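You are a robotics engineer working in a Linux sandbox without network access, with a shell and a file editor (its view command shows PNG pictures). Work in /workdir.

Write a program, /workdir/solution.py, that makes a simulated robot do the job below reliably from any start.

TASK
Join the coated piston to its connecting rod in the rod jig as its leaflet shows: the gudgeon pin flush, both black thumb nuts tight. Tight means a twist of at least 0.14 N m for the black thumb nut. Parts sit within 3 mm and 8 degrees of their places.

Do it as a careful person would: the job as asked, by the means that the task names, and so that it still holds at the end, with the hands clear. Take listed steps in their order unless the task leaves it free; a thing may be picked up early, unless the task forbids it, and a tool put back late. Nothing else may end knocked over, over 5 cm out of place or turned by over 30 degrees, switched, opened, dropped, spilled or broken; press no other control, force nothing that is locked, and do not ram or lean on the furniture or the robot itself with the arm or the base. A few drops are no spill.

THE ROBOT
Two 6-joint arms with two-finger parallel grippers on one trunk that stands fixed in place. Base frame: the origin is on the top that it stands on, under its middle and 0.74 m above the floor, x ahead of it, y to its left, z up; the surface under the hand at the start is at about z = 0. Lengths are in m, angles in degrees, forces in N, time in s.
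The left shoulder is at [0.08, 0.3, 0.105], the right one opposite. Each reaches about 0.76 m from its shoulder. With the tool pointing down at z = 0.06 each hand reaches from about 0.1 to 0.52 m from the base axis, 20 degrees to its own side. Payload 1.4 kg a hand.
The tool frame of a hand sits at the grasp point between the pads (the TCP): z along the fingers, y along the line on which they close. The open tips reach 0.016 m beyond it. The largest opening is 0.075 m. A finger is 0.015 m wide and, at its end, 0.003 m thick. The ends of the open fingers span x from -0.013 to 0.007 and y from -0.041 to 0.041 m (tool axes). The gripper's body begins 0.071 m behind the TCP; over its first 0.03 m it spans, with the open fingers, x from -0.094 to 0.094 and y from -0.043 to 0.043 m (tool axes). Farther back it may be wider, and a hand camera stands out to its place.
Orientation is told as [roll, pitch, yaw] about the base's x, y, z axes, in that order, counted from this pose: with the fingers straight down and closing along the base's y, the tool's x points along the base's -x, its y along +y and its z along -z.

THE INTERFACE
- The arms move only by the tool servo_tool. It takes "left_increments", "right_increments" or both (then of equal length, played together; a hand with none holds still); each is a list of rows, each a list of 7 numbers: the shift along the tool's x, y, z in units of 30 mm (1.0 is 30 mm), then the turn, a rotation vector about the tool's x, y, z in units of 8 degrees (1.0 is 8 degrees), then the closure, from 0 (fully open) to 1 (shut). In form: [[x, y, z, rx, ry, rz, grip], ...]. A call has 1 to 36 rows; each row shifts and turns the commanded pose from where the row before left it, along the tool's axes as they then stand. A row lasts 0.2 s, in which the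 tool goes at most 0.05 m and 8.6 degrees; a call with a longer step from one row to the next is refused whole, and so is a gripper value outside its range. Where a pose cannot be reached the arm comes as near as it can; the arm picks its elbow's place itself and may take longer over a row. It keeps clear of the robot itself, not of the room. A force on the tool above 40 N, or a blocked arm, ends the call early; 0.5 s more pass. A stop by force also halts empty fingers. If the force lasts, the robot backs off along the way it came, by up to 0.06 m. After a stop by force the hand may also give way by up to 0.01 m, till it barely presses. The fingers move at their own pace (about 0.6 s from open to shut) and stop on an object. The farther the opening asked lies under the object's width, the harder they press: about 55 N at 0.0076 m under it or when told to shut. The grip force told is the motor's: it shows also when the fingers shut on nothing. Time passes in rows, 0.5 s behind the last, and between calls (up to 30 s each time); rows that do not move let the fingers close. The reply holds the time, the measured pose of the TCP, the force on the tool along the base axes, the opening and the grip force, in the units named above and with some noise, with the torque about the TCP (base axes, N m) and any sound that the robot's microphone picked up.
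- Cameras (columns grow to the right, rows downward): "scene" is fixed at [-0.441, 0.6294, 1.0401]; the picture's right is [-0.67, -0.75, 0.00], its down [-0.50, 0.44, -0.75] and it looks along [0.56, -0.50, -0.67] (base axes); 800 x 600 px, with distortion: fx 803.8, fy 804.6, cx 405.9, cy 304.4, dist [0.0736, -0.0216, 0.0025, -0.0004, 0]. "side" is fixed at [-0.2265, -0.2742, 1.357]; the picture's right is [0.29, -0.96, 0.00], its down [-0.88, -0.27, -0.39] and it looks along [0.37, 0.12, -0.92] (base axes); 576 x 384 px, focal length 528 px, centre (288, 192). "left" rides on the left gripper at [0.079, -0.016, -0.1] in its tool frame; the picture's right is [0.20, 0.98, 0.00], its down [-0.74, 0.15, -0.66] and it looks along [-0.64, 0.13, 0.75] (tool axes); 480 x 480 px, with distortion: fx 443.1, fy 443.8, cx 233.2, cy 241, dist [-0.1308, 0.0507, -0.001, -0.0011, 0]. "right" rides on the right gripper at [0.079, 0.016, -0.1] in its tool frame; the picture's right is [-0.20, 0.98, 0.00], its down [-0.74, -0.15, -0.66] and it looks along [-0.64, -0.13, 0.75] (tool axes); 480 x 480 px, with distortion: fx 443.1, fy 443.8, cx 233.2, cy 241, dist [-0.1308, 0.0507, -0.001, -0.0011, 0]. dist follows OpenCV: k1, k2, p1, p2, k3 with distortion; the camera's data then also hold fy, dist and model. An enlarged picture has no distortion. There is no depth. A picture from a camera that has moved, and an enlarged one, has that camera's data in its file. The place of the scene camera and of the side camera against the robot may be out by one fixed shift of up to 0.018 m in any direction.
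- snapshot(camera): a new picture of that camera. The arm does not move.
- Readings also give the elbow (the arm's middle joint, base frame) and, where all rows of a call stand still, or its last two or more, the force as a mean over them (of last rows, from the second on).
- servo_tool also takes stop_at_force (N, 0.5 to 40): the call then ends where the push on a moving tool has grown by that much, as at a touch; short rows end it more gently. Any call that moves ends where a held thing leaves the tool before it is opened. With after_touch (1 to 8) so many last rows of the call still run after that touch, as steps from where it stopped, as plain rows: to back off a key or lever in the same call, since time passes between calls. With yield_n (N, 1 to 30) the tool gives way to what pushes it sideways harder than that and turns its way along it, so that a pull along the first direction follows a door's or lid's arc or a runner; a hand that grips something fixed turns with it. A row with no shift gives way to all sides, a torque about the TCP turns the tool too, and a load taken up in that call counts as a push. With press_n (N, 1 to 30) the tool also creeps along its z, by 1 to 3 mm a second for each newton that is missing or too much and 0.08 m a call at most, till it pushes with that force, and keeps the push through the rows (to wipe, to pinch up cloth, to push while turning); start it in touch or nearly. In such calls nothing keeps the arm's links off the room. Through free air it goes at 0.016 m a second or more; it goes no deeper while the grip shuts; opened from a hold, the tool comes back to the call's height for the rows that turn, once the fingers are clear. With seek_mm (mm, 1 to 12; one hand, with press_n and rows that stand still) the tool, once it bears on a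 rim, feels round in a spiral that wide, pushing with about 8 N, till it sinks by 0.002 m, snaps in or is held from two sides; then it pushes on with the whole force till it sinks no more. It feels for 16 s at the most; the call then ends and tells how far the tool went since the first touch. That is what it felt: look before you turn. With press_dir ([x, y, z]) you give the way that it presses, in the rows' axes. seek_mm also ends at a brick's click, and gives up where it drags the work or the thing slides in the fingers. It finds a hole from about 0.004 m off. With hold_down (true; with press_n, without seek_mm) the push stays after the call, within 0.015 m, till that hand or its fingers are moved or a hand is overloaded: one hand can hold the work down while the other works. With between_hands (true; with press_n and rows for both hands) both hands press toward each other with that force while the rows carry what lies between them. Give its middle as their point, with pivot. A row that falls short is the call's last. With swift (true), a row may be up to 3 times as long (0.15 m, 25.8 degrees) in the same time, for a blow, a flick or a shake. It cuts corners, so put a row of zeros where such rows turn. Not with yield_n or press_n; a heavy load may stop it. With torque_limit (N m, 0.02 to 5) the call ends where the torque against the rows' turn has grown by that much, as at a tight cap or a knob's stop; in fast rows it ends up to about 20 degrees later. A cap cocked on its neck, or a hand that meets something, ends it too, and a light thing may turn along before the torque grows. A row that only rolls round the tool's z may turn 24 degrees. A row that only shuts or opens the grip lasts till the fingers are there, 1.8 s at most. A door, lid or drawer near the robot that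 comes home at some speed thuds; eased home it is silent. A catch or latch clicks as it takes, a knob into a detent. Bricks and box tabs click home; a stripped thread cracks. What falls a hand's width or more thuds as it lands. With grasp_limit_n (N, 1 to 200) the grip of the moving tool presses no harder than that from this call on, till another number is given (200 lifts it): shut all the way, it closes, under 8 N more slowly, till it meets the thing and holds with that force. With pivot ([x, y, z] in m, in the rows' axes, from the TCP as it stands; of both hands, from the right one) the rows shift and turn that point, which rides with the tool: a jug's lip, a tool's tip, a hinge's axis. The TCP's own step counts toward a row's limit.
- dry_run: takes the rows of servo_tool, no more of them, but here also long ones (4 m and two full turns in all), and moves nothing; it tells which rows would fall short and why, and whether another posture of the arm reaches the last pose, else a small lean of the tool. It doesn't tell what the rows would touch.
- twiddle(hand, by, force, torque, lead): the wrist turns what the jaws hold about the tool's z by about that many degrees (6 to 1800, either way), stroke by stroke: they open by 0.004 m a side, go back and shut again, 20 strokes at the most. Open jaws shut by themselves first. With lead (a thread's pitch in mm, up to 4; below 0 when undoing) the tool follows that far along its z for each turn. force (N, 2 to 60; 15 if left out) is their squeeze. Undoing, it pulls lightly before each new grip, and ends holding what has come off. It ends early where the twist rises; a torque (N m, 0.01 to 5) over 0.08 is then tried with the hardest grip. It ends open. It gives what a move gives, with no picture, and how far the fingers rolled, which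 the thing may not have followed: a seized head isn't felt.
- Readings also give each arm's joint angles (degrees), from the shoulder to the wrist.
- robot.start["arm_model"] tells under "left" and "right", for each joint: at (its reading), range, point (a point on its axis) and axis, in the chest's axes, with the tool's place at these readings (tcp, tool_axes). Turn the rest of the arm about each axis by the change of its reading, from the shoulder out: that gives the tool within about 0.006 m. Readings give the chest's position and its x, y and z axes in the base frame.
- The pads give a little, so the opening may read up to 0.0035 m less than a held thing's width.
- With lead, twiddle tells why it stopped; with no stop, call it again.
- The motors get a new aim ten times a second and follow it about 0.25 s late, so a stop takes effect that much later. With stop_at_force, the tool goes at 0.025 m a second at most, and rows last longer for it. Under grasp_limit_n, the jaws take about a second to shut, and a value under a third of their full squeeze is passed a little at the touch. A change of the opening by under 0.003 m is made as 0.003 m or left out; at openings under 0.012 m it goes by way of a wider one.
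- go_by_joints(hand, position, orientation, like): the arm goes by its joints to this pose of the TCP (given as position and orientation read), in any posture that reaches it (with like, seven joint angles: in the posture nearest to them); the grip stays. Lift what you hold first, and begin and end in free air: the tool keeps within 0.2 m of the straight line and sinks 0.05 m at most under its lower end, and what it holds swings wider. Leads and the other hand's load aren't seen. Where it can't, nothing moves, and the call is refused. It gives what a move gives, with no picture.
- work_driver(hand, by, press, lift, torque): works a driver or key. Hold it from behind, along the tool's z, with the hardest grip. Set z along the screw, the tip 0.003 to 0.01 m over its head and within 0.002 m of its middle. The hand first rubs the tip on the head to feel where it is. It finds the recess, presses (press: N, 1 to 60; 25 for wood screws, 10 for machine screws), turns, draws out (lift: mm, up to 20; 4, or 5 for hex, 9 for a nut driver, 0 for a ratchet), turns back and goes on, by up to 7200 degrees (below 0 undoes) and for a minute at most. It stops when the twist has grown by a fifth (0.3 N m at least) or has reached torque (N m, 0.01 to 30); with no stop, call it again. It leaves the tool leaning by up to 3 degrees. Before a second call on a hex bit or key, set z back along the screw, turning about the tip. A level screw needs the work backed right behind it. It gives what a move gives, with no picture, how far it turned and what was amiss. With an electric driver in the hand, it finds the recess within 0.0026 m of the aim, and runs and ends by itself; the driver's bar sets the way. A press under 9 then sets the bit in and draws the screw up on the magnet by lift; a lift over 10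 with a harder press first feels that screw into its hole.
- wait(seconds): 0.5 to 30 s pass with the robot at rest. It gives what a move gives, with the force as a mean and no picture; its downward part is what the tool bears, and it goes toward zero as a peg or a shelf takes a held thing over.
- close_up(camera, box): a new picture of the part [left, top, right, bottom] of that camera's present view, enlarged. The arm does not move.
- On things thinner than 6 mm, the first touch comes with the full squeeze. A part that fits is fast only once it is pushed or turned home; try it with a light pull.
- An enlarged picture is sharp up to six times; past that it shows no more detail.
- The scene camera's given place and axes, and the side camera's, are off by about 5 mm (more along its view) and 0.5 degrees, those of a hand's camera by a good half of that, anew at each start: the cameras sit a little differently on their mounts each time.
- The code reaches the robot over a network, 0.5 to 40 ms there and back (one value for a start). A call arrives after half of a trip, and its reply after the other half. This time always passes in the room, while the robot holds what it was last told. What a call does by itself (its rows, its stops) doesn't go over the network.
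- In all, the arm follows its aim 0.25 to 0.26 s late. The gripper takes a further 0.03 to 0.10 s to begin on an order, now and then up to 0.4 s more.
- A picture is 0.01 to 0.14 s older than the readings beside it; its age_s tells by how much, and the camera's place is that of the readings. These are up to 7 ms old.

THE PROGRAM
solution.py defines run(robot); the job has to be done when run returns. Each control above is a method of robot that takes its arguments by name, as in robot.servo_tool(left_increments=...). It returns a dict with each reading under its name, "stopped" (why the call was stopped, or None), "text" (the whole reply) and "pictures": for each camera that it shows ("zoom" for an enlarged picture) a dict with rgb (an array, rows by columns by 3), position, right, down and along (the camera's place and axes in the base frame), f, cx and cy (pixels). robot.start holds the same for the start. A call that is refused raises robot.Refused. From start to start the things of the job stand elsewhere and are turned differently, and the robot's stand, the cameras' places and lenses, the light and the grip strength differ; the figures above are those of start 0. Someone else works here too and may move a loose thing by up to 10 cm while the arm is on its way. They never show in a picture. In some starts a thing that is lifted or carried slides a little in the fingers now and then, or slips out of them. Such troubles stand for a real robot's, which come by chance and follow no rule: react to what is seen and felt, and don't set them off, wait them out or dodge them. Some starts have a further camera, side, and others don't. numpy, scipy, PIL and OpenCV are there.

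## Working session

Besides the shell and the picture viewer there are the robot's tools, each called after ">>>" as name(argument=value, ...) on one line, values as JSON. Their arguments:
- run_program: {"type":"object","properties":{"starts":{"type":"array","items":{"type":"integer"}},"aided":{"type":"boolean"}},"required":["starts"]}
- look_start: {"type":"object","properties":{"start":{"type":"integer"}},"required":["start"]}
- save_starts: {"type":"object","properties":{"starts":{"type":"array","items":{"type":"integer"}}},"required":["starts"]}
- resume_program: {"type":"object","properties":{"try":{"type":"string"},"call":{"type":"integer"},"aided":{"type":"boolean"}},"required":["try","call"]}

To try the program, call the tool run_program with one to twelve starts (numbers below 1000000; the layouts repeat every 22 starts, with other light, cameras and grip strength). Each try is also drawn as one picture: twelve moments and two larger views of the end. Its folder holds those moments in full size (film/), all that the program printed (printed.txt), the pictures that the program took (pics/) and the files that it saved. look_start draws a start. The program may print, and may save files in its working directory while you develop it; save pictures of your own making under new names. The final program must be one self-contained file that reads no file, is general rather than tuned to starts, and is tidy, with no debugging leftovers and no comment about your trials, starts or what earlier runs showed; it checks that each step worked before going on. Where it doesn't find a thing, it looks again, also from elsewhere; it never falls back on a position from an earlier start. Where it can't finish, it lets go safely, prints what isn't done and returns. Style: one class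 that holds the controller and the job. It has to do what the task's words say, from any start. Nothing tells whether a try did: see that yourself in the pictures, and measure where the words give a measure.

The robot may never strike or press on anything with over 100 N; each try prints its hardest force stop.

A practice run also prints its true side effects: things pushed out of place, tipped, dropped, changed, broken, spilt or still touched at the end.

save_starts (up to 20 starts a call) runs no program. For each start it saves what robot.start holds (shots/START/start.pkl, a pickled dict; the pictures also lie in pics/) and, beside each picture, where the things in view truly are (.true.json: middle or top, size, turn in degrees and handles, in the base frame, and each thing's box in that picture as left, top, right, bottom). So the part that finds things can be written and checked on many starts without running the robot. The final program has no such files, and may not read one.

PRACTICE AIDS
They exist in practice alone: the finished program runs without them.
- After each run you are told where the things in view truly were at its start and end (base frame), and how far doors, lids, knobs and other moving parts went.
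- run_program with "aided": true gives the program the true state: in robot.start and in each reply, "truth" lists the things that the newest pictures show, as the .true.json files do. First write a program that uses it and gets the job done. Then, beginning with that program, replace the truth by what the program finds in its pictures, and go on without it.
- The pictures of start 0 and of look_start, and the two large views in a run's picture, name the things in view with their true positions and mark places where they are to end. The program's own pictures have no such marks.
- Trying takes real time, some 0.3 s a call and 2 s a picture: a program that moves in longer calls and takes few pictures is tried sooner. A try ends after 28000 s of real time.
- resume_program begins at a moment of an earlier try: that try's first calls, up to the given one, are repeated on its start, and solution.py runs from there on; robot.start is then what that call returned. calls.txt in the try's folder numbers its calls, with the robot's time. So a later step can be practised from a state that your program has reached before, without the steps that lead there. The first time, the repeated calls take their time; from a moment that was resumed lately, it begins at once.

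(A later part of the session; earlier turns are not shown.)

```bash
cd /workdir && cat src/b_things.py; cat devtail.py
```

```text
# ---------------------------------------------------------------- the things of the job

PLATE, CUP_FLOOR, BORE, ROD_LENGTH, CAP_BLOCK = 8.4, 2.25, 29.35, 73.35, 15.7
STUD, STUD_LENGTH = 28.0, 29.3


def jig_mesh():
    solids = [block(-74.35, 74.35, -59.45, 59.45, 0, PLATE), tube(29.4, 33.9, PLATE, PLATE + 3.1, sides=48)]
    for a in (1, -1):
        solids.append(block(a * 37.8, a * 48.75, -13.35, 13.35, PLATE, PLATE + 93.75))
        for b in (1, -1):
            lip = [(8.45, 76.2), (13.35, 76.2), (13.35, 94.15), (10.75, 94.15), (8.45, 90.1)]
            solids += [prism([(b * y, PLATE + z) for y, z in lip], a * 33.05, a * 37.8, 'x'),
                       tube(2, 4.9, PLATE, PLATE + 2, at=(a * 62.85, b * 47.85, 0), sides=16)]
    return mesh(*solids)


def piston_mesh():
    profile = [(0, 0), *((25.8, z) for z in (0, 18.25, 20.5, 38.45, 41.15, 45.7)), (23.8, 45.7), (21, 40), (21, 8), (0, 8)]
    points, faces = lathe(profile, sides=48)
    flat = np.isin(np.arange(len(points)) % len(profile), (3, 4))
    points[flat, 1] = np.clip(points[flat, 1], -23.85 * MM, 23.85 * MM)
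    solids = [(points, faces)]
    solids += [tube(24.8, 25.82, *groove, sides=48) for groove in ((6.4, 7.8), (11.2, 12.35), (15.45, 17.15))]
    for a in (1, -1):
        solids += [block(-12.7, 12.7, a * 8.25, a * 19.8, 8, 40.45),
                   tube(0, 8.4, a * 8.2, a * 23.9, axis='y', at=(0, 0, BORE))]
    return mesh(*solids)


def rod_mesh():
    solids = [tube(8.55, 11.6, -7.65, 7.65, axis='y'), prism([(-5.75, 9.9), (5.75, 9.9), (11, 52.5), (-11, 52.5)], -1, 1),
              tube(16.65, 23, -7.85, 7.85, axis='y', at=(0, 0, ROD_LENGTH), arc=(180, 360))]
    for a in (1, -1):
        solids += [prism([(a * 6.75, 8.4), (a * 12.05, 52.5), (a * 9.05, 52.5), (a * 3.85, 9.4)], -5.65, 5.65),
                   block(a * 17.45, a * 36.65, -7.7, 7.7, ROD_LENGTH - 21.4, ROD_LENGTH - 0.05),
                   tube(0, 2.5, ROD_LENGTH - 1, ROD_LENGTH + STUD_LENGTH, at=(a * STUD, 0, 0), sides=16)]
    return mesh(*solids)


def cap_mesh():
    solids = [tube(16.85, 22.3, -7.9, 7.9, axis='y', arc=(0, 180))]
    for a in (1, -1):
        solids += [block(a * 20.5, a * 36.9, -7.75, 7.75, 0.05, CAP_BLOCK),
                   tube(0, 3.05, 1, CAP_BLOCK + 0.05, at=(a * STUD, 0, 0), sides=16)]
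    return mesh(*solids)


def flanged(inner, outer, rim, inside, outside):
    return [(inner, -outside), (rim, -outside), (rim, -inside), (outer, -inside),
            (outer, inside), (rim, inside), (rim, outside), (inner, outside)]


JIG = jig_mesh()
POSTS = mesh(block(33, 50, -14, 14, 0, 104), block(-50, -33, -14, 14, 0, 104))
SHAPES = dict(
    cup=mesh(lathe([(0, 0), (29, 0), (29, 13.75), (26.55, 13.75), (26.55, CUP_FLOOR), (0, CUP_FLOOR)], sides=48)),
    piston=piston_mesh(),
    rod=rod_mesh(),
    pin=mesh(lathe([(4.6, -24.3), (6.85, -24.3), (8, -22.8), (8, 22.8), (6.85, 24.3), (4.6, 24.3)], axis='y'), gloss=2.5),
    shell=mesh(lathe(flanged(13.8, 16.45, 19.5, 8.4, 10.4), axis='y', arc=(180, 360))),
    spool=mesh(lathe(flanged(0, 13.6, 16.05, 11.1, 15.25), axis='y')),
    cap=cap_mesh(),
    nut=mesh(lathe([(2.8, 0), (5.05, 0), (5.05, 8.65), (9.95, 8.65), (9.95, 18.55), (9.1, 19.6), (2.8, 19.6)])))

UPRIGHT, OVERTURNED, ON_FACE = np.eye(4), turned(EY, 180), turned(EX, 90)
FLAT, LEANING = np.array([0.01, 0.01, 0.01, 0.03, 0.03, 0.2]), np.array([0.01, 0.01, 0.01, 0.2, 0.2, 0.2])

# The turns that leave a part the same.
TWO_WAYS = np.array([UPRIGHT, turned(EZ, 180)])
ROUND_Z = np.array([turned(EZ, angle) for angle in range(0, 360, 15)])
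ROUND_Y = np.array([way @ turned(EY, angle) for way in TWO_WAYS for angle in range(0, 360, 10)])

# For each kind of part: its colour, its symmetry, the turns that it usually and rarely lies in, how flat it lies, its
# weight and the squeeze that it is held with (N), its play when in place, and where it can be held: a point (mm), the
# fingers' line and the width.
KINDS = dict(
    cup=Record(colour='red', alike=ROUND_Z, rests=[UPRIGHT], rare=[OVERTURNED], slack=FLAT, weight=0.1, squeeze=10,
               play=spread((0.3, 0.3, 0.2), (0.15, 0.15, 1)), grips=[((0, 0, 12), EY, 58.5)]),
    piston=Record(colour='grey', alike=TWO_WAYS, rests=[UPRIGHT], rare=[], slack=FLAT, weight=1.2, squeeze=30,
                  play=spread((0.8, 0.8, 0.3), (0.2, 0.2, 3)),
                  grips=[((0, 0, 41.6), (x, 1, 0), 51.5) for x in (-0.6, 0, 0.6)]),
    rod=Record(colour='grey', alike=TWO_WAYS, rests=[ON_FACE], rare=[], slack=FLAT, weight=2.1, squeeze=50,
               play=spread((0.7, 0.9, 0.4), (1, 0.6, 1.5)),
               grips=[((0, 0, z), EX, 23) for z in (30, 36, 41.5)] + [((0, 0, 91), EX, 61.5)]),
    pin=Record(colour='white', alike=ROUND_Y, rests=[UPRIGHT], rare=[ON_FACE], slack=LEANING, weight=0.5, squeeze=40,
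               play=spread((0.8, 1.5, 0.4), (0.6, 1, 2)), grips=[((0, 18, 0), EX, 16)]),
    shell=Record(colour='copper', alike=TWO_WAYS, rests=[UPRIGHT, OVERTURNED], rare=[ON_FACE], slack=LEANING, weight=0.1,
                 squeeze=14, play=spread((0.6, 1.2, 0.5), (1.5, 3, 2)),
                 grips=[((x, 0, z), EY, 21) for x, z in ((0, -18), (9, -15), (15.5, -7))]),
    spool=Record(colour='white', alike=ROUND_Y, rests=[UPRIGHT], rare=[ON_FACE], slack=LEANING, weight=0.3, squeeze=14,
                 play=spread((0.6, 1.3, 0.5), (1.5, 1, 2)), grips=[((0, 0, 0), EY, 30.5)]),
    cap=Record(colour='grey', alike=TWO_WAYS, rests=[UPRIGHT], rare=[ON_FACE], slack=FLAT, weight=1.1, squeeze=35,
               play=spread((0.7, 1.2, 0.5), (1.5, 0.8, 1.5)), grips=[((x, 0, z), EY, 16) for x, z in ((0, 21), (28, 11))]),
    nut=Record(colour='black', alike=ROUND_Z, rests=[UPRIGHT], rare=[OVERTURNED, ON_FACE], slack=LEANING, weight=0.1,
               squeeze=20, play=spread((0.8, 1.2, 0.7), (1.5, 1.5, 1)), grips=[((0, 0, 14), EY, 20)]))
# Poorer grips, for moving a part on the table when it is hemmed in.
SPARE_GRIPS = dict(pin=[((0, 0, 0), EY, 49)], shell=[((0, 9.4, -3), EX, 39)], spool=[((0, 13, 0), EX, 32)])
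PARTS = ('cup', 'piston', 'rod', 'shell', 'shell', 'spool', 'cap', 'pin', 'nut', 'nut')


def gate(mate, contact, lead, millimetres, degrees):
    return Record(mate=mate, contact=contact * MM, lead=lead * MM, fit=spread(millimetres, degrees))


def step(name, kind, place, run, gates, drop=1, ways=(EZ,), back=BACK_OFF):
    return [Record(name=name, kind=kind, place=place, way=way, run=run * MM, drop=drop * MM, back=back,
                   gates=[Record(point=-each.lead * way @ place[:3, :3], **vars(each)) for each in gates]) for way in ways]


def above(height, aside=0):
    return frame((aside * MM, 0, height * MM))


# The leaflet's steps, each with its ways. A part's place is given in the jig's axes. It comes in along a way (the run,
# mm) and is let go the drop (mm) short of its place. At a gate, so many mm short of its place, it meets a close fit with
# a mate: there a point that leads it by so many mm has to be lined up within so many mm and degrees, in the jig's axes.
CUP_SEAT = PLATE + 0.4
SMALL_END = CUP_SEAT + CUP_FLOOR + BORE
BIG_END = SMALL_END + ROD_LENGTH
STUD_GATE = gate('rod', STUD_LENGTH - CAP_BLOCK, 0, (0.4, 0.4, 0.8), (2, 2, 6))
STEPS = [step('cup', 'cup', above(CUP_SEAT), 101, [gate('jig', 2.7, 0, (0.4, 0.4, 0.8), (0.8, 0.8, 6))], 0.3),
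         step('piston', 'piston', above(CUP_SEAT + CUP_FLOOR), 99, [gate('cup', 11.5, 0, (0.5, 0.5, 0.8), 0.9)]),
         step('rod', 'rod', above(SMALL_END), 50,
              [gate('piston', 22.7, 11, (1.2, 0.4, 0.8), 1.1), gate('jig', 10.3, -52, (0.4, 0.7, 0.8), 0.8),
               gate('piston', 3.3, 11, (1.5, 0.35, 0.8), (1.2, 1.5, 3))]),
         step('gudgeon pin', 'pin', above(SMALL_END), 65,
              [gate('piston', 48.2, 24.3, (0.6, 1, 0.6), (0.9, 6, 0.9))], 20, (EY, -EY)),
         step('lower shell', 'shell', above(BIG_END - 0.5), 56, [gate('rod', 10.8, 10, (1, 0.3, 0.8), (1, 1.5, 0.7))]),
         step('journal', 'spool', above(BIG_END - 1), 52, [gate('lower shell', 8.8, 0, (1, 0.35, 0.8), (0.9, 6, 0.9))]),
         step('upper shell', 'shell', above(BIG_END - 0.4) @ OVERTURNED, 38,
              [gate('journal', 8, 0, (1, 0.35, 0.8), (1, 1.5, 0.9))], 4),
         step('cap', 'cap', above(BIG_END), 42,
              [gate('rod', STUD_LENGTH, 0, (0.35, 0.35, 0.8), (0.8, 0.6, 0.5)),
               gate('upper shell', 8.7, 0, (1.2, 0.35, 0.8), (1.2, 1.2, 1))], 4),
         step('near nut', 'nut', above(BIG_END + CAP_BLOCK, -STUD), 19, [STUD_GATE], 7, back=6 * MM),
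         step('far nut', 'nut', above(BIG_END + CAP_BLOCK, STUD), 19, [STUD_GATE], 7, back=6 * MM)]

# The mates that tell only where they are, and whose turn they share. The bearing's parts are centred on the rod before
# they are let go, so that their plays don't add up.
GUIDES = dict(cup='jig', shell='rod', spool='rod')
CENTRING = Record(mate='rod', contact=0, point=np.zeros(3), fit=spread((2, 0.25, 2), (2, 6, 2)))
PUSH_GATE = Record(mate='piston', point=np.zeros(3), fit=spread((1, 0.4, 1), 3))
FLUSH, PUSH_OPENING = 0.8 * MM, 11.5 * MM
SHOVE, HARDEST_SHOVE = 2, 10
NUT_OPENING, NUT_SQUEEZE, THREAD_START, STROKES, TIGHT = 30 * MM, 35, 5 * MM, 40, 0.25
ATTEMPTS = 6
HOVER, ENTERED = 1.5 * MM, 1.2 * MM
NUDGES = np.array([(0, 0, 0)] + [np.array(signs) * size for size in (1.5, 3)
                                 for signs in ((1, 1, 1), (-1, -1, -1), (1, -1, -1), (-1, 1, 1))])


def on_table(shape, turn, spot=(0, 0), height=0.0):
    """The pose of a shape that lies in some turn with its middle over a spot."""
    middle = carry(turn, shape.middle)
    return frame((spot[0] - middle[0], spot[1] - middle[1], height - carry(turn, shape.points)[:, 2].min())) @ turn


def pinch_width(shape, tool):
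    """The opening at which the fingers meet a shape, with 2 mm to spare round them."""
    x, y, z = carry(inverse(tool), cloud(shape, 2 * MM)).T
    depth, back, front = (np.array(FINGER)[::-1, :3] * MM).T
    inside = np.min([x - np.interp(z, depth, back), np.interp(z, depth, front) - x, depth[-1] - z], axis=0)
    return 2 * np.abs(y[inside > -2 * MM]).max() if z.min() > -0.055 else np.inf


@cache
def grasps(kind, spare=False):
    """The ways to hold a kind of part: the tool's poses in its axes, the widths and how good each hold is."""
    found, tried = [], set()
    grips = [(*grip, 0) for grip in KINDS[kind].grips] + [(*grip, 4) for grip in SPARE_GRIPS.get(kind, []) * spare]
    for (point, line, width, penalty), side in product(grips, (1, -1)):
        y = side * unit(np.array(line, float))
        level = frame(np.array(point) * MM, np.c_[np.cross(y, -EZ), y, -EZ])
        for tilt in range(0, 360, 5):
            centred = level @ turned(EY, tilt)
            alike = [tuple(each.ravel()) for each in (KINDS[kind].alike @ centred).round(4)]
            if alike[0] in tried:
                continue
            tried.update(alike)
            for bite, back in product((2, 3.5, 5, 7, 11), (0, 3)):
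                tool = centred @ frame((back * MM, 0, (bite - FINGER[0][0]) * MM))
                pinch = pinch_width(SHAPES[kind], tool)
                if pinch < (width + 3) * MM:
                    merit = np.interp(bite, (2, 5, 11), (2, 6, 7)) + 0.05 * back * (bite - 4) - penalty
                    found.append((tool, pinch, merit))
    return Record(**dict(zip(('tools', 'widths', 'merits'), map(np.array, zip(*found)))))


def nut_grasp(tilt):
    """The tool's pose in a nut's axes, with the fingers on all of its knurl and tilted about the line between them."""
    return frame((0, 0, 14 * MM), DOWN) @ turned(EY, tilt) @ frame((4 * MM, 0, (6 - FINGER[0][0]) * MM))


NUT_TILTS = np.arange(-25, 26, 5)
NUT_GRASPS = Record(tools=np.array([nut_grasp(tilt) for tilt in NUT_TILTS]), widths=np.full(len(NUT_TILTS), 20 * MM),
                    merits=6 - np.abs(NUT_TILTS) / 10)


@cache
def pushes():
    """The ways in which the fingertips can stand against the pin's end, astride its hole, in the form of grasps."""
    tips, found = body_points(hand_bodies(np.eye(4), PUSH_OPENING)[:2], MM), []
    for slant, side in product(range(0, 75, 5), (90, -90)):
        tool = turned(EX, 90 + slant) @ turned(EZ, side)
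        _, y, z = carry(tool, tips).T
        found.append((frame((0, 24.8 * MM - y.min(), -z[y < y.min() + 0.3 * MM].mean())) @ tool, PUSH_OPENING, 6 - slant / 30))
    return Record(**dict(zip(('tools', 'widths', 'merits'), map(np.array, zip(*found)))))


# What else stands on the bench: the leaflet and the tray, and in the jig's axes the trolley, the wall and other work.
LEAFLET = mesh(prism([(0, 0), (147, 258), (149, 258), (2, 0)], -206, 206))
LEAFLET_ROOM = mesh(prism([(-5, 0), (142, 262), (155, 262), (8, 0)], -211, 211))
TRAY_HEIGHT = 7
TRAY = mesh(block(-35.2, 35.2, -100.6, 100.6, 0, TRAY_HEIGHT))
FURNITURE = mesh(block(-400, 380, -700, -345, -20, 155), block(-60, 90, -530, -450, 0, 205),
                 block(-450, -310, -560, -420, 0, 420), block(370, 380, -600, 750, 0, 600),
                 block(-130, 175, 345, 600, 0, 50), prism([(175, 0), (370, 0), (323, 260)], 350, 750))
LEAFLET_ZONE = mesh(prism([(175, 0), (370, 0), (323, 260)], -350, 350))
WORK_AREA = mesh(block(-280, 290, -345, 335, 0, 45))
import pickle,time,os,sys,traceback,io,glob,json
np.set_printoptions(precision=2,suppress=True,linewidth=180)
ALLMESH=[MAST,PALM,FINGERS[-1],FINGERS[1],*LINKS,*CAMERA_BODY.values(),JIG,*SHAPES.values(),POSTS,BASE_PLATE,LEAFLET,TRAY,FURNITURE,LEAFLET_ZONE,WORK_AREA,LEAFLET_ROOM]
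MESHID={id(m):i for i,m in enumerate(ALLMESH)}
class PK(pickle.Pickler):
    def persistent_id(s,o): return MESHID.get(id(o))
class UK(pickle.Unpickler):
    def persistent_load(s,i): return ALLMESH[i]
class Proxy:
    def __init__(s,r,n=0): s.r=r; s.n=n; s.start=r.start; s.Refused=r.Refused; s.log=[]
    def __getattr__(s,k):
        f=getattr(s.r,k)
        def g(*a,**kw):
            s.n+=1; return f(*a,**kw)
        return g
LOG=None
def log(*a):
    global LOG
    if LOG is None: LOG=open('log.txt','w',buffering=1)
    print(*a,file=LOG)
def fmt(t): return '['+' '.join('%5.2f'%x for x in t[:3]*1e3)+' |'+' '.join('%5.2f'%x for x in t[3:]/DEG)+']'
class Dev(PistonJob):
    npic=0; step=None; gate=None; pulses=[]; keep=True
    def picture(s,camera,around=None,size=None):
        s.flush(); v=super().picture(camera,around,size); Dev.npic+=1; v.n=Dev.npic; s.last=v; v.drawn=[]; return v
    def flush(s):
        v=getattr(s,'last',None)
        if v is None or not Dev.keep: return
        d=dict(png=cv2.imencode('.jpg',v.rgb,[1,97])[1],**{k:getattr(v,k) for k in('focal','centre','size','pose','camera','screens','drawn','n')},things=s.things() if s.jig.pose is not None else [])
        os.makedirs('v',exist_ok=True); PK(open('v/%03d.pkl'%v.n,'wb')).dump(d); s.last=None
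    def sight(s,view,thing,*a):
        before=inverse(view.pose)@thing.pose; LAST.clear(); r=super().sight(view,thing,*a)
        if r is not None:
            f=max(LAST,key=lambda f:f.score); view.drawn.append((thing.kind,r,f.score,thing.shape,inverse(view.pose)@thing.pose if r else inverse(view.pose)@f.move@thing.pose))
            s.marks=getattr(s,'marks','')+' %s%s %.0f/%d %.1f'%('' if r else '!',thing.kind[:3]+'*'*(len(LAST)>1),f.score*100,f.count,np.linalg.norm(f.twist*FINE_WEIGHTS)*1e3)
        return r
    def look_at(s,camera,part,others=()):
        s.marks=''; r=super().look_at(camera,part,others); t=''
        if s.step is not None and np.linalg.norm(part.pose[:3,3]-s.seat(s.step)[:3,3])<.12 and (part.pose[2,3]>.011):
            g=s.gate or s.step.gates[-1]; S=s.seat(s.step,0,g.mate); R=S[:3,:3]@s.step.place[:3,:3].T
            t=-gap_at(carry(part.pose,g.point),part.pose,S); t=fmt(np.r_[R.T@(carry(part.pose,g.point)-carry(S,g.point)),R.T@t[3:]])
        log('  #%d %s'%(Dev.npic,camera[0]),t,s.marks); return r
    def settle(s,hand,goal,point,tol,*o):
        n=s.robot.n; a=gap_at(point,s.tool(hand),goal); r=super().settle(hand,goal,point,tol,*o)
        log('  settle',r,s.robot.n-n,'%.1f ->'%(np.linalg.norm(a*FINE_WEIGHTS)*1e3),fmt(gap_at(point,s.tool(hand),goal)),'F',s.readings[hand+'_force']); return r
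    def play(s,hand,aims,**o):
        arm=s.arms[hand]; b=arm.read; c=arm.command; br=arm.breaks.copy(); r=super().play(hand,aims,**o)
        if not r and 'torque_limit' not in o: log('  STOPPED',hand,s.readings['stopped'],[k for k in s.readings if 'reach' in k])
        Dev.pulses.append((hand,b,c,np.array(aims[-4:]),len(aims),arm.read,br,s.readings[hand+'_joint angles'],arm.load and arm.load.kind,s.readings[hand+'_force'],s.readings[hand+'_moment'])); return r
    def set_grip(s,hand,o,**k):
        super().set_grip(hand,o,**k); log('  grip',hand,'%.1f -> %.1f'%(o*1e3,s.arms[hand].opening*1e3),s.readings[hand+'_grasp_force'])
    def pick(s,p):
        s.step=getattr(p.stops[1],'step',None); s.gate=s.step and s.step.gates[0]
        log('PICK',p.part.kind,s.step.name if s.step else 'RELAY',p.hand,'%.1f'%p.rating,'at',p.part.pose[:3,3]*1e3,'tilts',[int(angle_between((st.pose@g)[:3,2],-EZ)) for st,g in zip(p.stops,p.tools)],'tcp',p.tools[1][:3,3]*1e3,'z',p.tools[1][:3,2],'x',p.tools[1][:3,0],'way',s.step and s.step.way,'cpu %.0f'%time.process_time()); return super().pick(p)
    def post_watcher(s,hand,tools,part,pose,gate):
        s.gate=gate; r=super().post_watcher(hand,tools,part,pose,gate); o=OTHER[hand]
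        e=s.jig.pose[:3,:3].T@((s.tool(o)@s.arms[o].mount)[:3,3]-carry(pose,gate.point))
        log(' watcher',r,'az %.0f el %.0f d %.0f'%(np.degrees(np.arctan2(e[1],e[0])),np.degrees(np.arctan2(e[2],np.hypot(*e[:2]))),np.linalg.norm(e)*1e3)); return r
    def thread(s,hand,step,gate,free): log(' thread',gate.mate,gate.contact*1e3); r=super().thread(hand,step,gate,free); log(' through'); return r
    def shift(s,hand,goal,length=4*MM,free=True,push=0):
        r=super().shift(hand,goal,length,free,push)
        if np.any(push): log('  SHOVE',push/DEG,'left',fmt(gap_at(goal[:3,3],s.tool(hand),goal)),'F',s.readings[hand+'_force'])
        return r
    def push(s,hand,part,step,stance,beyond):
        log(' PUSH',hand,'gap %.1f beyond %.1f'%(s.gap(part,step,PUSH_GATE)*1e3,beyond*1e3),'z',(s.seat(step)@stance)[:3,2]); super().push(hand,part,step,stance,beyond); log(' pushed',s.state())
    def state(s):
        t=''
        for n,p in s.placed.items():
            if n!='jig': L=inverse(s.jig.pose)@p.pose; t+='\n     %-12s'%n+fmt(np.r_[L[:3,3]-p.place[:3,3],rotation_vector(L@inverse(p.place))])
        return t
    def regroup(s,ways): 
        log('REGROUP',ways[0].name)
        try: super().regroup(ways)
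        except Exception: log('TROUBLE in regroup',traceback.format_exc()[-400:]); raise
        log('regrouped; missing',[p.kind for p in s.missing()])
    def attempt(s,ways):
        try: super().attempt(ways)
        except Trouble as e: log('TROUBLE',e); raise
        except Exception: log('TROUBLE',traceback.format_exc()); raise
    def plan_stroke(s,part,step):
        h,t=super().plan_stroke(part,step); s.step=step; s.gate=step.gates[0]; log('STROKE PLAN',h,len(t)*6,'tilt %.0f'%angle_between(t[0,:3,2],-EZ),'q',backward(s.arms[h].base,s.seat(step)@t[[0,len(t)//2,-1]]).ravel()/DEG); return h,t
    def turn_nut(s,hand,tools):
        r=super().turn_nut(hand,tools); log('TURN',r); return r
    def glide(s,hand,path,free=True,push=0,**o):
        r=super().glide(hand,path,free,push,**o)
        if o: R=s.readings; log('  stroke',r,R['stopped'],'q',R[hand+'_joint angles'],'lag',(path[-1]-s.joints(hand))/DEG,'F',R[hand+'_force'],'M',R[hand+'_moment'],'w',R[hand+'_grip_width'],[l for l in R['text'].split('\n') if 'sound' in l.lower() or 'heard' in l.lower()])
        return r
    def identify(s,camera,part,rests,pose,least):
        FITS.clear(); r=super().identify(camera,part,rests,pose,least); b=FITS[0]
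        log('  ident',part.kind,r,'#%d'%Dev.npic,'score %.2f shown %.2f colour %.2f around %.2f'%(b.score,b.shown,b.colour,b.around),b.pose[:3,3]*1e3); return r
    def save(s,name):
        s.flush(); d={k:v for k,v in vars(s).items() if k not in('robot','readings','last','mishaps')}
        PK(open('ck_%s.pkl'%name.replace(' ','_'),'wb')).dump(dict(job=d,n=s.robot.n,npic=Dev.npic)); log('CHECKPOINT',name,'call',s.robot.n,'t',s.readings['time_s'],'cpu %.0f'%time.process_time())
    @classmethod
    def load(c,robot,path):
        d=UK(open(path,'rb')).load(); s=c.__new__(c); vars(s).update(d['job']); s.robot=Proxy(robot,d['n']); Dev.npic=d['npic']
        for a in s.arms.values():
            if not hasattr(a,'sag'): a.sag=np.zeros(6); a.sides=np.zeros(6); a.breaks=np.array([BREAKS,BREAKS])
        s.patch(); s.note(robot.start); return s
    def patch(s):
        s.step=s.gate=None; s.least_room=2*MM
        for a in s.arms.values(): a.failures=[]
        if not hasattr(s.jig,'biases'):
            for t in [s.jig,*s.parts]: t.place=None; t.biases={h: Record(slot=s.allot([1]*6),value=np.zeros(6),sight=EZ,count=1) for h in HANDS}
            for n,p in s.placed.items():
                if n!='jig': p.place=[x[0].place for x in STEPS if x[0].name==n][0]; s.jostle(p,0)
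        for n,p in s.placed.items(): p.place=np.eye(4) if n=='jig' else [x[0].place for x in STEPS if x[0].name==n][0]
LAST=[]; _locate=locate
def locate(*a):
    r=_locate(*a); LAST.append(r); return r
FITS=[]; _part_fit=part_fit
def part_fit(*a):
    r=_part_fit(*a); FITS.append(r); return r
def guarded(f):
    def run(robot):
        box=[]
        try: f(robot,box)
        except Exception: log(traceback.format_exc()); print(traceback.format_exc()[-600:])
        if box: box[0].flush()
        pickle.dump(Dev.pulses,open('pulses.pkl','wb')); print('cpu %.0f'%time.process_time())
    return run
```

```bash
cd /workdir && cat src/f_move.py; cat dev8.py
```

```text
# ---------------------------------------------------------------- the job

class Trouble(Exception):
    """A step did not work."""


class PistonJob:
    def __init__(self, robot):
        self.robot, self.mishaps = robot, (Trouble, robot.Refused, ValueError)
        self.rng = np.random.default_rng(0)
        self.doubt = np.zeros((0, 0))
        self.arms = {hand: Record(slot=self.allot(ARM_DOUBT), errors=np.zeros(21), base=ARM_BASE[hand], command=None,
                                  grip=0.0, load=None, hold=None, misses=0, failures=[], sag=np.zeros(6), sides=np.zeros(6),
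                                  breaks=np.array([BREAKS, BREAKS]))
                     for hand in HANDS}
        self.jig, *self.parts = (Record(slot=self.allot([0] * 6), kind=kind, shape=shape, pose=None, place=None)
                                 for kind, shape in [('jig', JIG)] + [(kind, SHAPES[kind]) for kind in PARTS])
        self.jig.place = np.eye(4)
        for thing in [self.jig, *self.parts]:
            thing.biases = {hand: Record(slot=self.allot([1] * 6), value=np.zeros(6), sight=EZ, count=1) for hand in HANDS}
        self.placed = {'jig': self.jig}
        self.room, self.wood, self.lenses = {}, {}, {}
        self.errand, self.least_room = None, 2 * MM
        self.note(robot.start)
        for hand, arm in self.arms.items():
            arm.sighted = arm.read
            arm.given_mount = arm.mount = self.find_mount(hand)

    # ------------------------------------------------------------ readings and rows

    def note(self, reply):
        self.readings = reply
        for hand, arm in self.arms.items():
            arm.read = read_joints(reply, hand)
            arm.opening = reply[hand + '_grip_width']
            if arm.load:
                arm.load.pose = self.tool(hand) @ arm.hold
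        return reply

    def joints(self, hand):
        return self.arms[hand].read + self.offsets(hand)

    def offsets(self, hand):
        arm = self.arms[hand]
        return arm.errors[OFFSETS] + arm.errors[PLAY] - BACKLASH * arm.sides

    def margin(self, hand, joints):
        return joint_margin(joints - self.offsets(hand))

    def tool(self, hand):
        return forward(self.arms[hand].base, self.joints(hand))

    def anchor(self, hand):
        """Makes sure that the commanded pose, from which rows count, is known."""
        arm = self.arms[hand]
        if arm.command is None:
            aim = np.clip(arm.read + self.sag(hand, self.joints(hand)), JOINT_LOW, JOINT_HIGH)
            tool = forward(ARM_BASE[hand], aim)
            orientation = Rotation.from_matrix(tool[:3, :3] @ DOWN).as_euler('xyz', degrees=True)
            self.note(self.robot.go_by_joints(hand=hand, position=tool[:3, 3].tolist(), orientation=orientation.tolist(),
                                              like=list(self.readings[hand + '_joint angles'])))
            arm.command = aim

    def rows(self, hand, start, aims):
        tools = forward(ARM_BASE[hand], np.array([start, *aims]))
        steps = inverse(tools[:-1]) @ tools[1:]
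        return [[*(step[:3, 3] / 0.03).tolist(), *(rotation_vector(step) / DEG / 8).tolist(), self.arms[hand].grip]
                for step in steps]

    def play(self, hand, aims, **options):
        """Sends the arm through joint aims, given as readings; tells whether it ran them all."""
        arm = self.arms[hand]
        self.anchor(hand)
        path = [arm.command]
        for aim in np.clip(aims, JOINT_LOW, JOINT_HIGH):
            step = np.abs(self.rows(hand, path[-1], [aim])[0][:6])
            count = int(max(np.linalg.norm(step[:3]) / 1.5, np.linalg.norm(step[3:]))) + 1
            path += list(np.linspace(path[-1], aim, count + 1)[1:])
        for first in range(1, len(path), 36):
            aims = path[first:first + 36]
            reply = self.note(self.robot.servo_tool(**{hand + '_increments': self.rows(hand, arm.command, aims)}, **options))
            arm.command = aims[-1]
            if reply['stopped'] or any('out of reach' in key for key in reply):
                arm.command = None
                return False
        return True

    def sag(self, hand, joints):
        """How much an arm's aims have to lie beyond where it is to rest: what its load needs and what has been learnt."""
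        arm = self.arms[hand]
        if not arm.load:
            return arm.sag
        middle = carry(forward(arm.base, joints) @ arm.hold, arm.load.shape.middle)
        return arm.sag + KINDS[arm.load.kind].weight * joint_effects(arm.base, joints, middle)[2] / STIFFNESS

    def glide(self, hand, path, free=True, push=0, **options):
        """Follows a row of joint angles, leading each joint by its friction and a push; in free air it learns how they sag."""
        arm, aims = self.arms[hand], []
        last = self.joints(hand)
        for joints in path:
            moving = np.abs(joints - last) > 0.08 * DEG
            arm.sides, last = np.where(moving, np.sign(joints - last), arm.sides), np.where(moving, joints, last)
            trailing = np.abs(path[-1] - last) > 0.08 * DEG
            rest = joints - self.offsets(hand) + self.sag(hand, joints)
            aims.append(rest + push + arm.sides * np.where(moving | trailing, LAG, PRELOAD))
        goal = path[-1] - self.offsets(hand)
        if not self.play(hand, [*aims, aims[-1], aims[-1], rest + arm.sides * PRELOAD], **options):
            return False
        learning = 0.4 * moving * (free | (BREAKS == 0) & (len(path) == 1) & ~np.any(push))
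        arm.sag = np.clip(arm.sag + learning * np.clip(goal - arm.read, -DEG, DEG), -MOST_SAG, MOST_SAG)
        return True

    def pulse(self, hand, wanted):
        """Breaks some joints loose for one small step, and learns from it how large a pulse that takes."""
        arm = self.arms[hand]
        self.anchor(hand)
        before, sign, which = arm.read, np.sign(wanted), ((wanted < 0).astype(int), np.arange(6))
        rest = np.where(BREAKS, before + self.sag(hand, self.joints(hand)), arm.command)
        done = self.play(hand, [rest + sign * arm.breaks[which] + wanted / PULSE_GAIN, rest + wanted / 2])
        moved = sign * (arm.read - before)
        least = np.where(moved < 0.04 * DEG, 0.1, -0.15) * BREAKS
        change = np.clip(0.5 * (np.abs(wanted) - moved) / PULSE_GAIN, least, 0.3 * BREAKS)
        arm.breaks[which] = np.clip(arm.breaks[which] + change * np.abs(sign), 0, 2.5 * BREAKS)
        return done

    def error(self, hand, goal, point, tolerance):
        """How far a point of the tool is from where a pose has it, in tolerances along and about the jig's axes."""
        return self.scales(tolerance) @ gap_at(point, self.tool(hand), goal)

    def scales(self, tolerance):
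        return block_diag(*[self.jig.pose[:3, :3].T] * 2) / tolerance[:, None]

    def settle(self, hand, goal, point, tolerance, free=True, tries=20):
        """Brings the tool to a pose by pulses; tells whether it got there. It gives up where longer steps fall short."""
        arm, held_up = self.arms[hand], 0
        learnt = arm.breaks.copy(), arm.sag
        for _ in range(tries):
            gap, start = self.error(hand, goal, point, tolerance), self.joints(hand)
            if np.linalg.norm(gap) < 1 or held_up > 2 * free:
                break
            wanted = steadiest_move(self.scales(tolerance) @ joint_effects(arm.base, start, point), gap)
            if np.abs(wanted).max() > DEG or np.abs(wanted[BREAKS == 0]).max() > 0.15 * DEG:
                wanted *= np.abs(wanted) > BREAKS / 3
                held_up += 3 * (not self.glide(hand, [start + wanted], free))
                held_up += np.abs(start + wanted - self.joints(hand)).max() > 0.8 * DEG
            else:
                held_up += 3 * (not self.pulse(hand, wanted * (BREAKS > 0)))
        there = np.linalg.norm(self.error(hand, goal, point, tolerance)) < 1
        if not there and (held_up > 2 or not free):
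            arm.breaks, arm.sag = learnt
        return there

    def advance(self, hand, goal, point, tolerance, free, way, force):
        """Takes a short step along a way, with a force added if it sticks; tells whether the tool came on."""
        def left():
            return gap_at(point, self.tool(hand), goal)[:3] @ way

        enough = max(1.2 * MM, left() - MM)
        self.settle(hand, goal, point, tolerance, free, 16 if free else 8)
        if left() > enough and force:
            push = force * way @ joint_effects(self.arms[hand].base, self.joints(hand), point)[:3] / STIFFNESS
            self.shift(hand, goal, 8 * MM, False, push)
        return left() < enough

    def straight(self, hand, goal, length):
        """Tool poses on the straight line to a goal, about a length apart."""
        start = self.tool(hand)
        twist = pose_twist(inverse(start) @ goal)
        count = int(np.linalg.norm(twist * FINE_WEIGHTS) / length) + 1
        return np.array([start @ twist_pose(twist * k / count) for k in range(1, count + 1)])

    def shift(self, hand, goal, length=4 * MM, free=True, push=0):
        """Glides on a straight line to a pose of the tool, about a length a row."""
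        path = backward(self.arms[hand].base, self.straight(hand, goal, length))
        return (self.margin(hand, path) > -3).all() and self.glide(hand, path, free, push)

    def set_grip(self, hand, opening, **options):
        arm = self.arms[hand]
        self.anchor(hand)
        arm.grip = float(np.clip(1 - opening / WIDEST, 0, 1))
        self.play(hand, [arm.command] * 3, **options)

    # ------------------------------------------------------------ keeping clear

    def bodies(self, hand):
        arm = self.arms[hand]
        return arm_bodies(hand, arm.base, self.joints(hand), arm.opening)

    def trunk(self):
        shift = np.mean([arm.errors[SHIFT] for arm in self.arms.values()], axis=0)
        return [(MAST, frame(shift))] + [(BASE_PLATE, arm.base) for arm in self.arms.values()]

    def things(self, *without):
        """The jig and the parts, as far as they have been found, as bodies."""
        return [(thing.shape, thing.pose) for thing in [self.jig, *self.parts]
                if thing.pose is not None and not any(thing is other for other in without)]

    def obstacles(self, hand, limit=0.03, without=None, others=None):
        """The distance field of what a hand has to keep from; others stand for the other arm."""
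        near = [*self.room.values(), *self.trunk(), *self.things(self.arms[hand].load, without)]
        far = self.bodies(OTHER[hand]) if others is None else others
        return distance_field(np.r_[body_points(near, 2 * MM), body_points(far, 10 * MM)], limit)

    def clearance(self, hand, joints, obstacles, opening, close=False):
        """For each set of joint angles, how far the arm keeps from obstacles, the table and itself.

        Close to the work, the load is left out, the fingertips may come nearer to the table, and the room counts the
        less the farther it is from them."""
        arm = self.arms[hand]
        frames = link_frames(arm.base, np.nan_to_num(joints))
        bodies = hand_bodies(np.eye(4), opening) + [(CAMERA_BODY[hand], np.eye(4))]
        links = np.concatenate([carry(frames[k], points) for k, points in LINK_POINTS.items()], axis=1)
        if close:
            fine, coarse = body_points(bodies[:2], 3 * MM), body_points(bodies[:2], 6 * MM)
            groups = [(fine[fine[:, 2] > -8 * MM], 1), (coarse[coarse[:, 2] < -8 * MM], 1.5),
                      (body_points(bodies[2:], 8 * MM), 2.5)]
        else:
            bodies += [(arm.load.shape, arm.hold)] if arm.load else []
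            groups = [(body_points(bodies, 14 * MM), 1)]
        room = [np.linalg.norm(frames[4][:, :2, 3] - arm.base[:2, 3], axis=1) - 0.07]
        for points, caution in [(carry(frames[-1], points), caution) for points, caution in groups] + [(links, 1 + 4 * close)]:
            room += [obstacles(points, caution).min(1), (points[..., 2].min(1) + close * 2.5 * MM) / caution]
        for link, length, radius in ((0, 0.14, 0.06), (1, 0.29, 0.055)):
            local = carry(inverse(frames[link]) @ frames[-1], body_points(bodies, 0.03))
            local[..., 2] -= np.clip(local[..., 2], 0, length)
            room.append(np.linalg.norm(local, axis=2).min(1) - radius)
        return np.min(room, axis=0)

    def route(self, hand, goal, margin):
        """A clear way through the air to some joint angles, as joint angles in short steps, or None."""
        start, opening, obstacles = self.joints(hand), self.arms[hand].opening, self.obstacles(hand)
        ends = np.array([start, goal])
        tight = 0.8 * self.clearance(hand, ends, obstacles, opening) - MM

        def clear(joints):
            away = np.abs((joints[:, None] - ends) * LEVERS).sum(2)
            needed = np.minimum((tight + 0.1 * away).min(1), margin)
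            return (self.clearance(hand, joints, obstacles, opening) >= needed)

        nodes, refused = ends, []
        for spread in (0, 8, 15, 25, 40):
            shares = self.rng.choice([0, 0, 0.25, 0.5, 0.75, 1, 1], (4 * spread, 1))
            lifts = self.rng.uniform(0, 1, (4 * spread, 6)) * [0, -1.5, -1, 1, 0, 0]
            new = start + shares * (goal - start) + spread * DEG * (lifts + self.rng.normal(0, 0.5, lifts.shape))
            new = new[self.margin(hand, new) > 2]
            nodes = np.r_[nodes, new[clear(new)]] if len(new) else nodes
            lengths = np.linalg.norm((nodes[:, None] - nodes) * LEVERS, axis=2) + 0.01
            for _ in range(60):
                for a, b in refused:
                    lengths[a, b] = lengths[b, a] = 0
                before = dijkstra(lengths, indices=1, return_predecessors=True)[1]
                if before[0] < 0:
                    break
                legs, a = {}, 0
                while a != 1:
                    legs[a, before[a]] = joint_steps(nodes[a], nodes[before[a]], 0.02)
                    a = before[a]
                blocked = [leg for leg, steps in legs.items() if not clear(steps).all()]
                if not blocked:
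                    return np.concatenate([joint_steps(nodes[a], nodes[b], 0.06) for a, b in legs])
                refused += blocked
        return None

    def travel(self, hand, goal):
        if np.abs(goal - self.joints(hand)).max() < 1.5 * DEG:
            return True
        for margin in (0.025, 0.025, 0.015, 0.008):
            path = self.route(hand, goal, margin)
            if path is not None and self.glide(hand, path):
                return True
        return False

    def viewpoints(self, hand, point, distances, elevations, count=1500, others=None):
        """Joint angles from which the hand's camera has a point in clear view, above the fingers."""
        arm = self.arms[hand]
        angles = np.c_[self.rng.uniform(-180, 180, count), 90 - self.rng.uniform(*elevations, count),
                       self.rng.uniform(-180, 180, count)]
        cameras = np.tile(np.eye(4), (count, 1, 1))
        cameras[:, :3, :3] = Rotation.from_euler('ZYZ', angles, degrees=True).as_matrix() @ DOWN
        cameras[:, :3, 3] = point - cameras[:, :3, 2] * self.rng.uniform(*distances, (count, 1))
        joints = backward(arm.base, cameras @ turned(EX, -11) @ inverse(arm.mount))
        joints = joints[self.margin(hand, joints) > 5]
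        return joints[self.clearance(hand, joints, self.obstacles(hand, others=others), arm.opening) > 0.025]
class Dev8(Dev):
    def survey(s):
        super().survey(); log('missing',[p.kind for p in s.missing()],list(s.room),s.room['leaflet'][0] is LEAFLET_ROOM); s.save('survey')
    def do(s,ways):
        ok=super().do(ways); log('STEP',ways[0].name,ok,'t',s.readings['time_s'],s.state()); s.save(ways[0].name); return ok
    def go_over(s,ways): s.step=ways[0]; s.gate=None; log('GOOVER'); return super().go_over(ways)
@guarded
def run(robot,box):
    j=Dev8(Proxy(robot)); box.append(j); j.run()
```

```bash
cd /workdir && grep -n "PICK\|TROUBLE\|REGROUP\|regrouped\|thread\|through\|STOPPED" runs/027_start15/log.txt | head -80; ls runs/027_start15; ls runs/027_start15/film
```

```text
23:PICK cup cup right 16.8 at [ 469.32 -120.69    0.11] tilts [15, 15] tcp [-2.67  0.   21.95] z [ 0.26  0.   -0.97] x [-0.97  0.   -0.26] way [0. 0. 1.] cpu 34
48: thread jig 2.7
61: through
70:PICK piston piston right 21.5 at [170.24   8.43   0.25] tilts [10, 10] tcp [-3.7   0.   45.31] z [ 0.17  0.   -0.98] x [-0.98  0.   -0.17] way [0. 0. 1.] cpu 44
104: thread cup 11.5
111: through
127:PICK rod RELAY right 17.8 at [375.51  13.18   7.86] tilts [10, 10] tcp [ 0.   10.14 28.21] z [ 0.   -0.98  0.17] x [ 0.   -0.17 -0.98] way None cpu 66
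141:PICK rod rod left 19.2 at [127.82  -2.64  11.1 ] tilts [4, 85] tcp [ 0.    8.53 88.73] z [ 0.   -1.   -0.09] x [ 0.    0.09 -1.  ] way [0. 0. 1.] cpu 68
170: thread piston 22.700000000000003
183: through
193: thread jig 10.3
203: through
210: thread piston 3.3
707:TROUBLE the rod did not go in
708:REGROUP rod
713:TROUBLE in regroup 2, in empty_hands
723:REGROUP rod
724:regrouped; missing ['rod']
725:TROUBLE no way was found to take the rod
726:REGROUP rod
727:regrouped; missing ['rod']
728:TROUBLE no way was found to take the rod
729:REGROUP rod
730:regrouped; missing ['rod']
731:TROUBLE no way was found to take the rod
732:REGROUP rod
733:regrouped; missing ['rod']
734:TROUBLE no way was found to take the rod
calls.txt
ck_cup.pkl
ck_piston.pkl
ck_rod.pkl
ck_survey.pkl
film
film.png
log.txt
pics
printed.txt
pulses.pkl
solution.py
v
00_0s.png
01_54s.png
02_118s.png
03_225s.png
04_364s.png
05_563s.png
06_810s.png
07_995s.png
08_1225s.png
09_1592s.png
10_1962s.png
11_2322s.png
```

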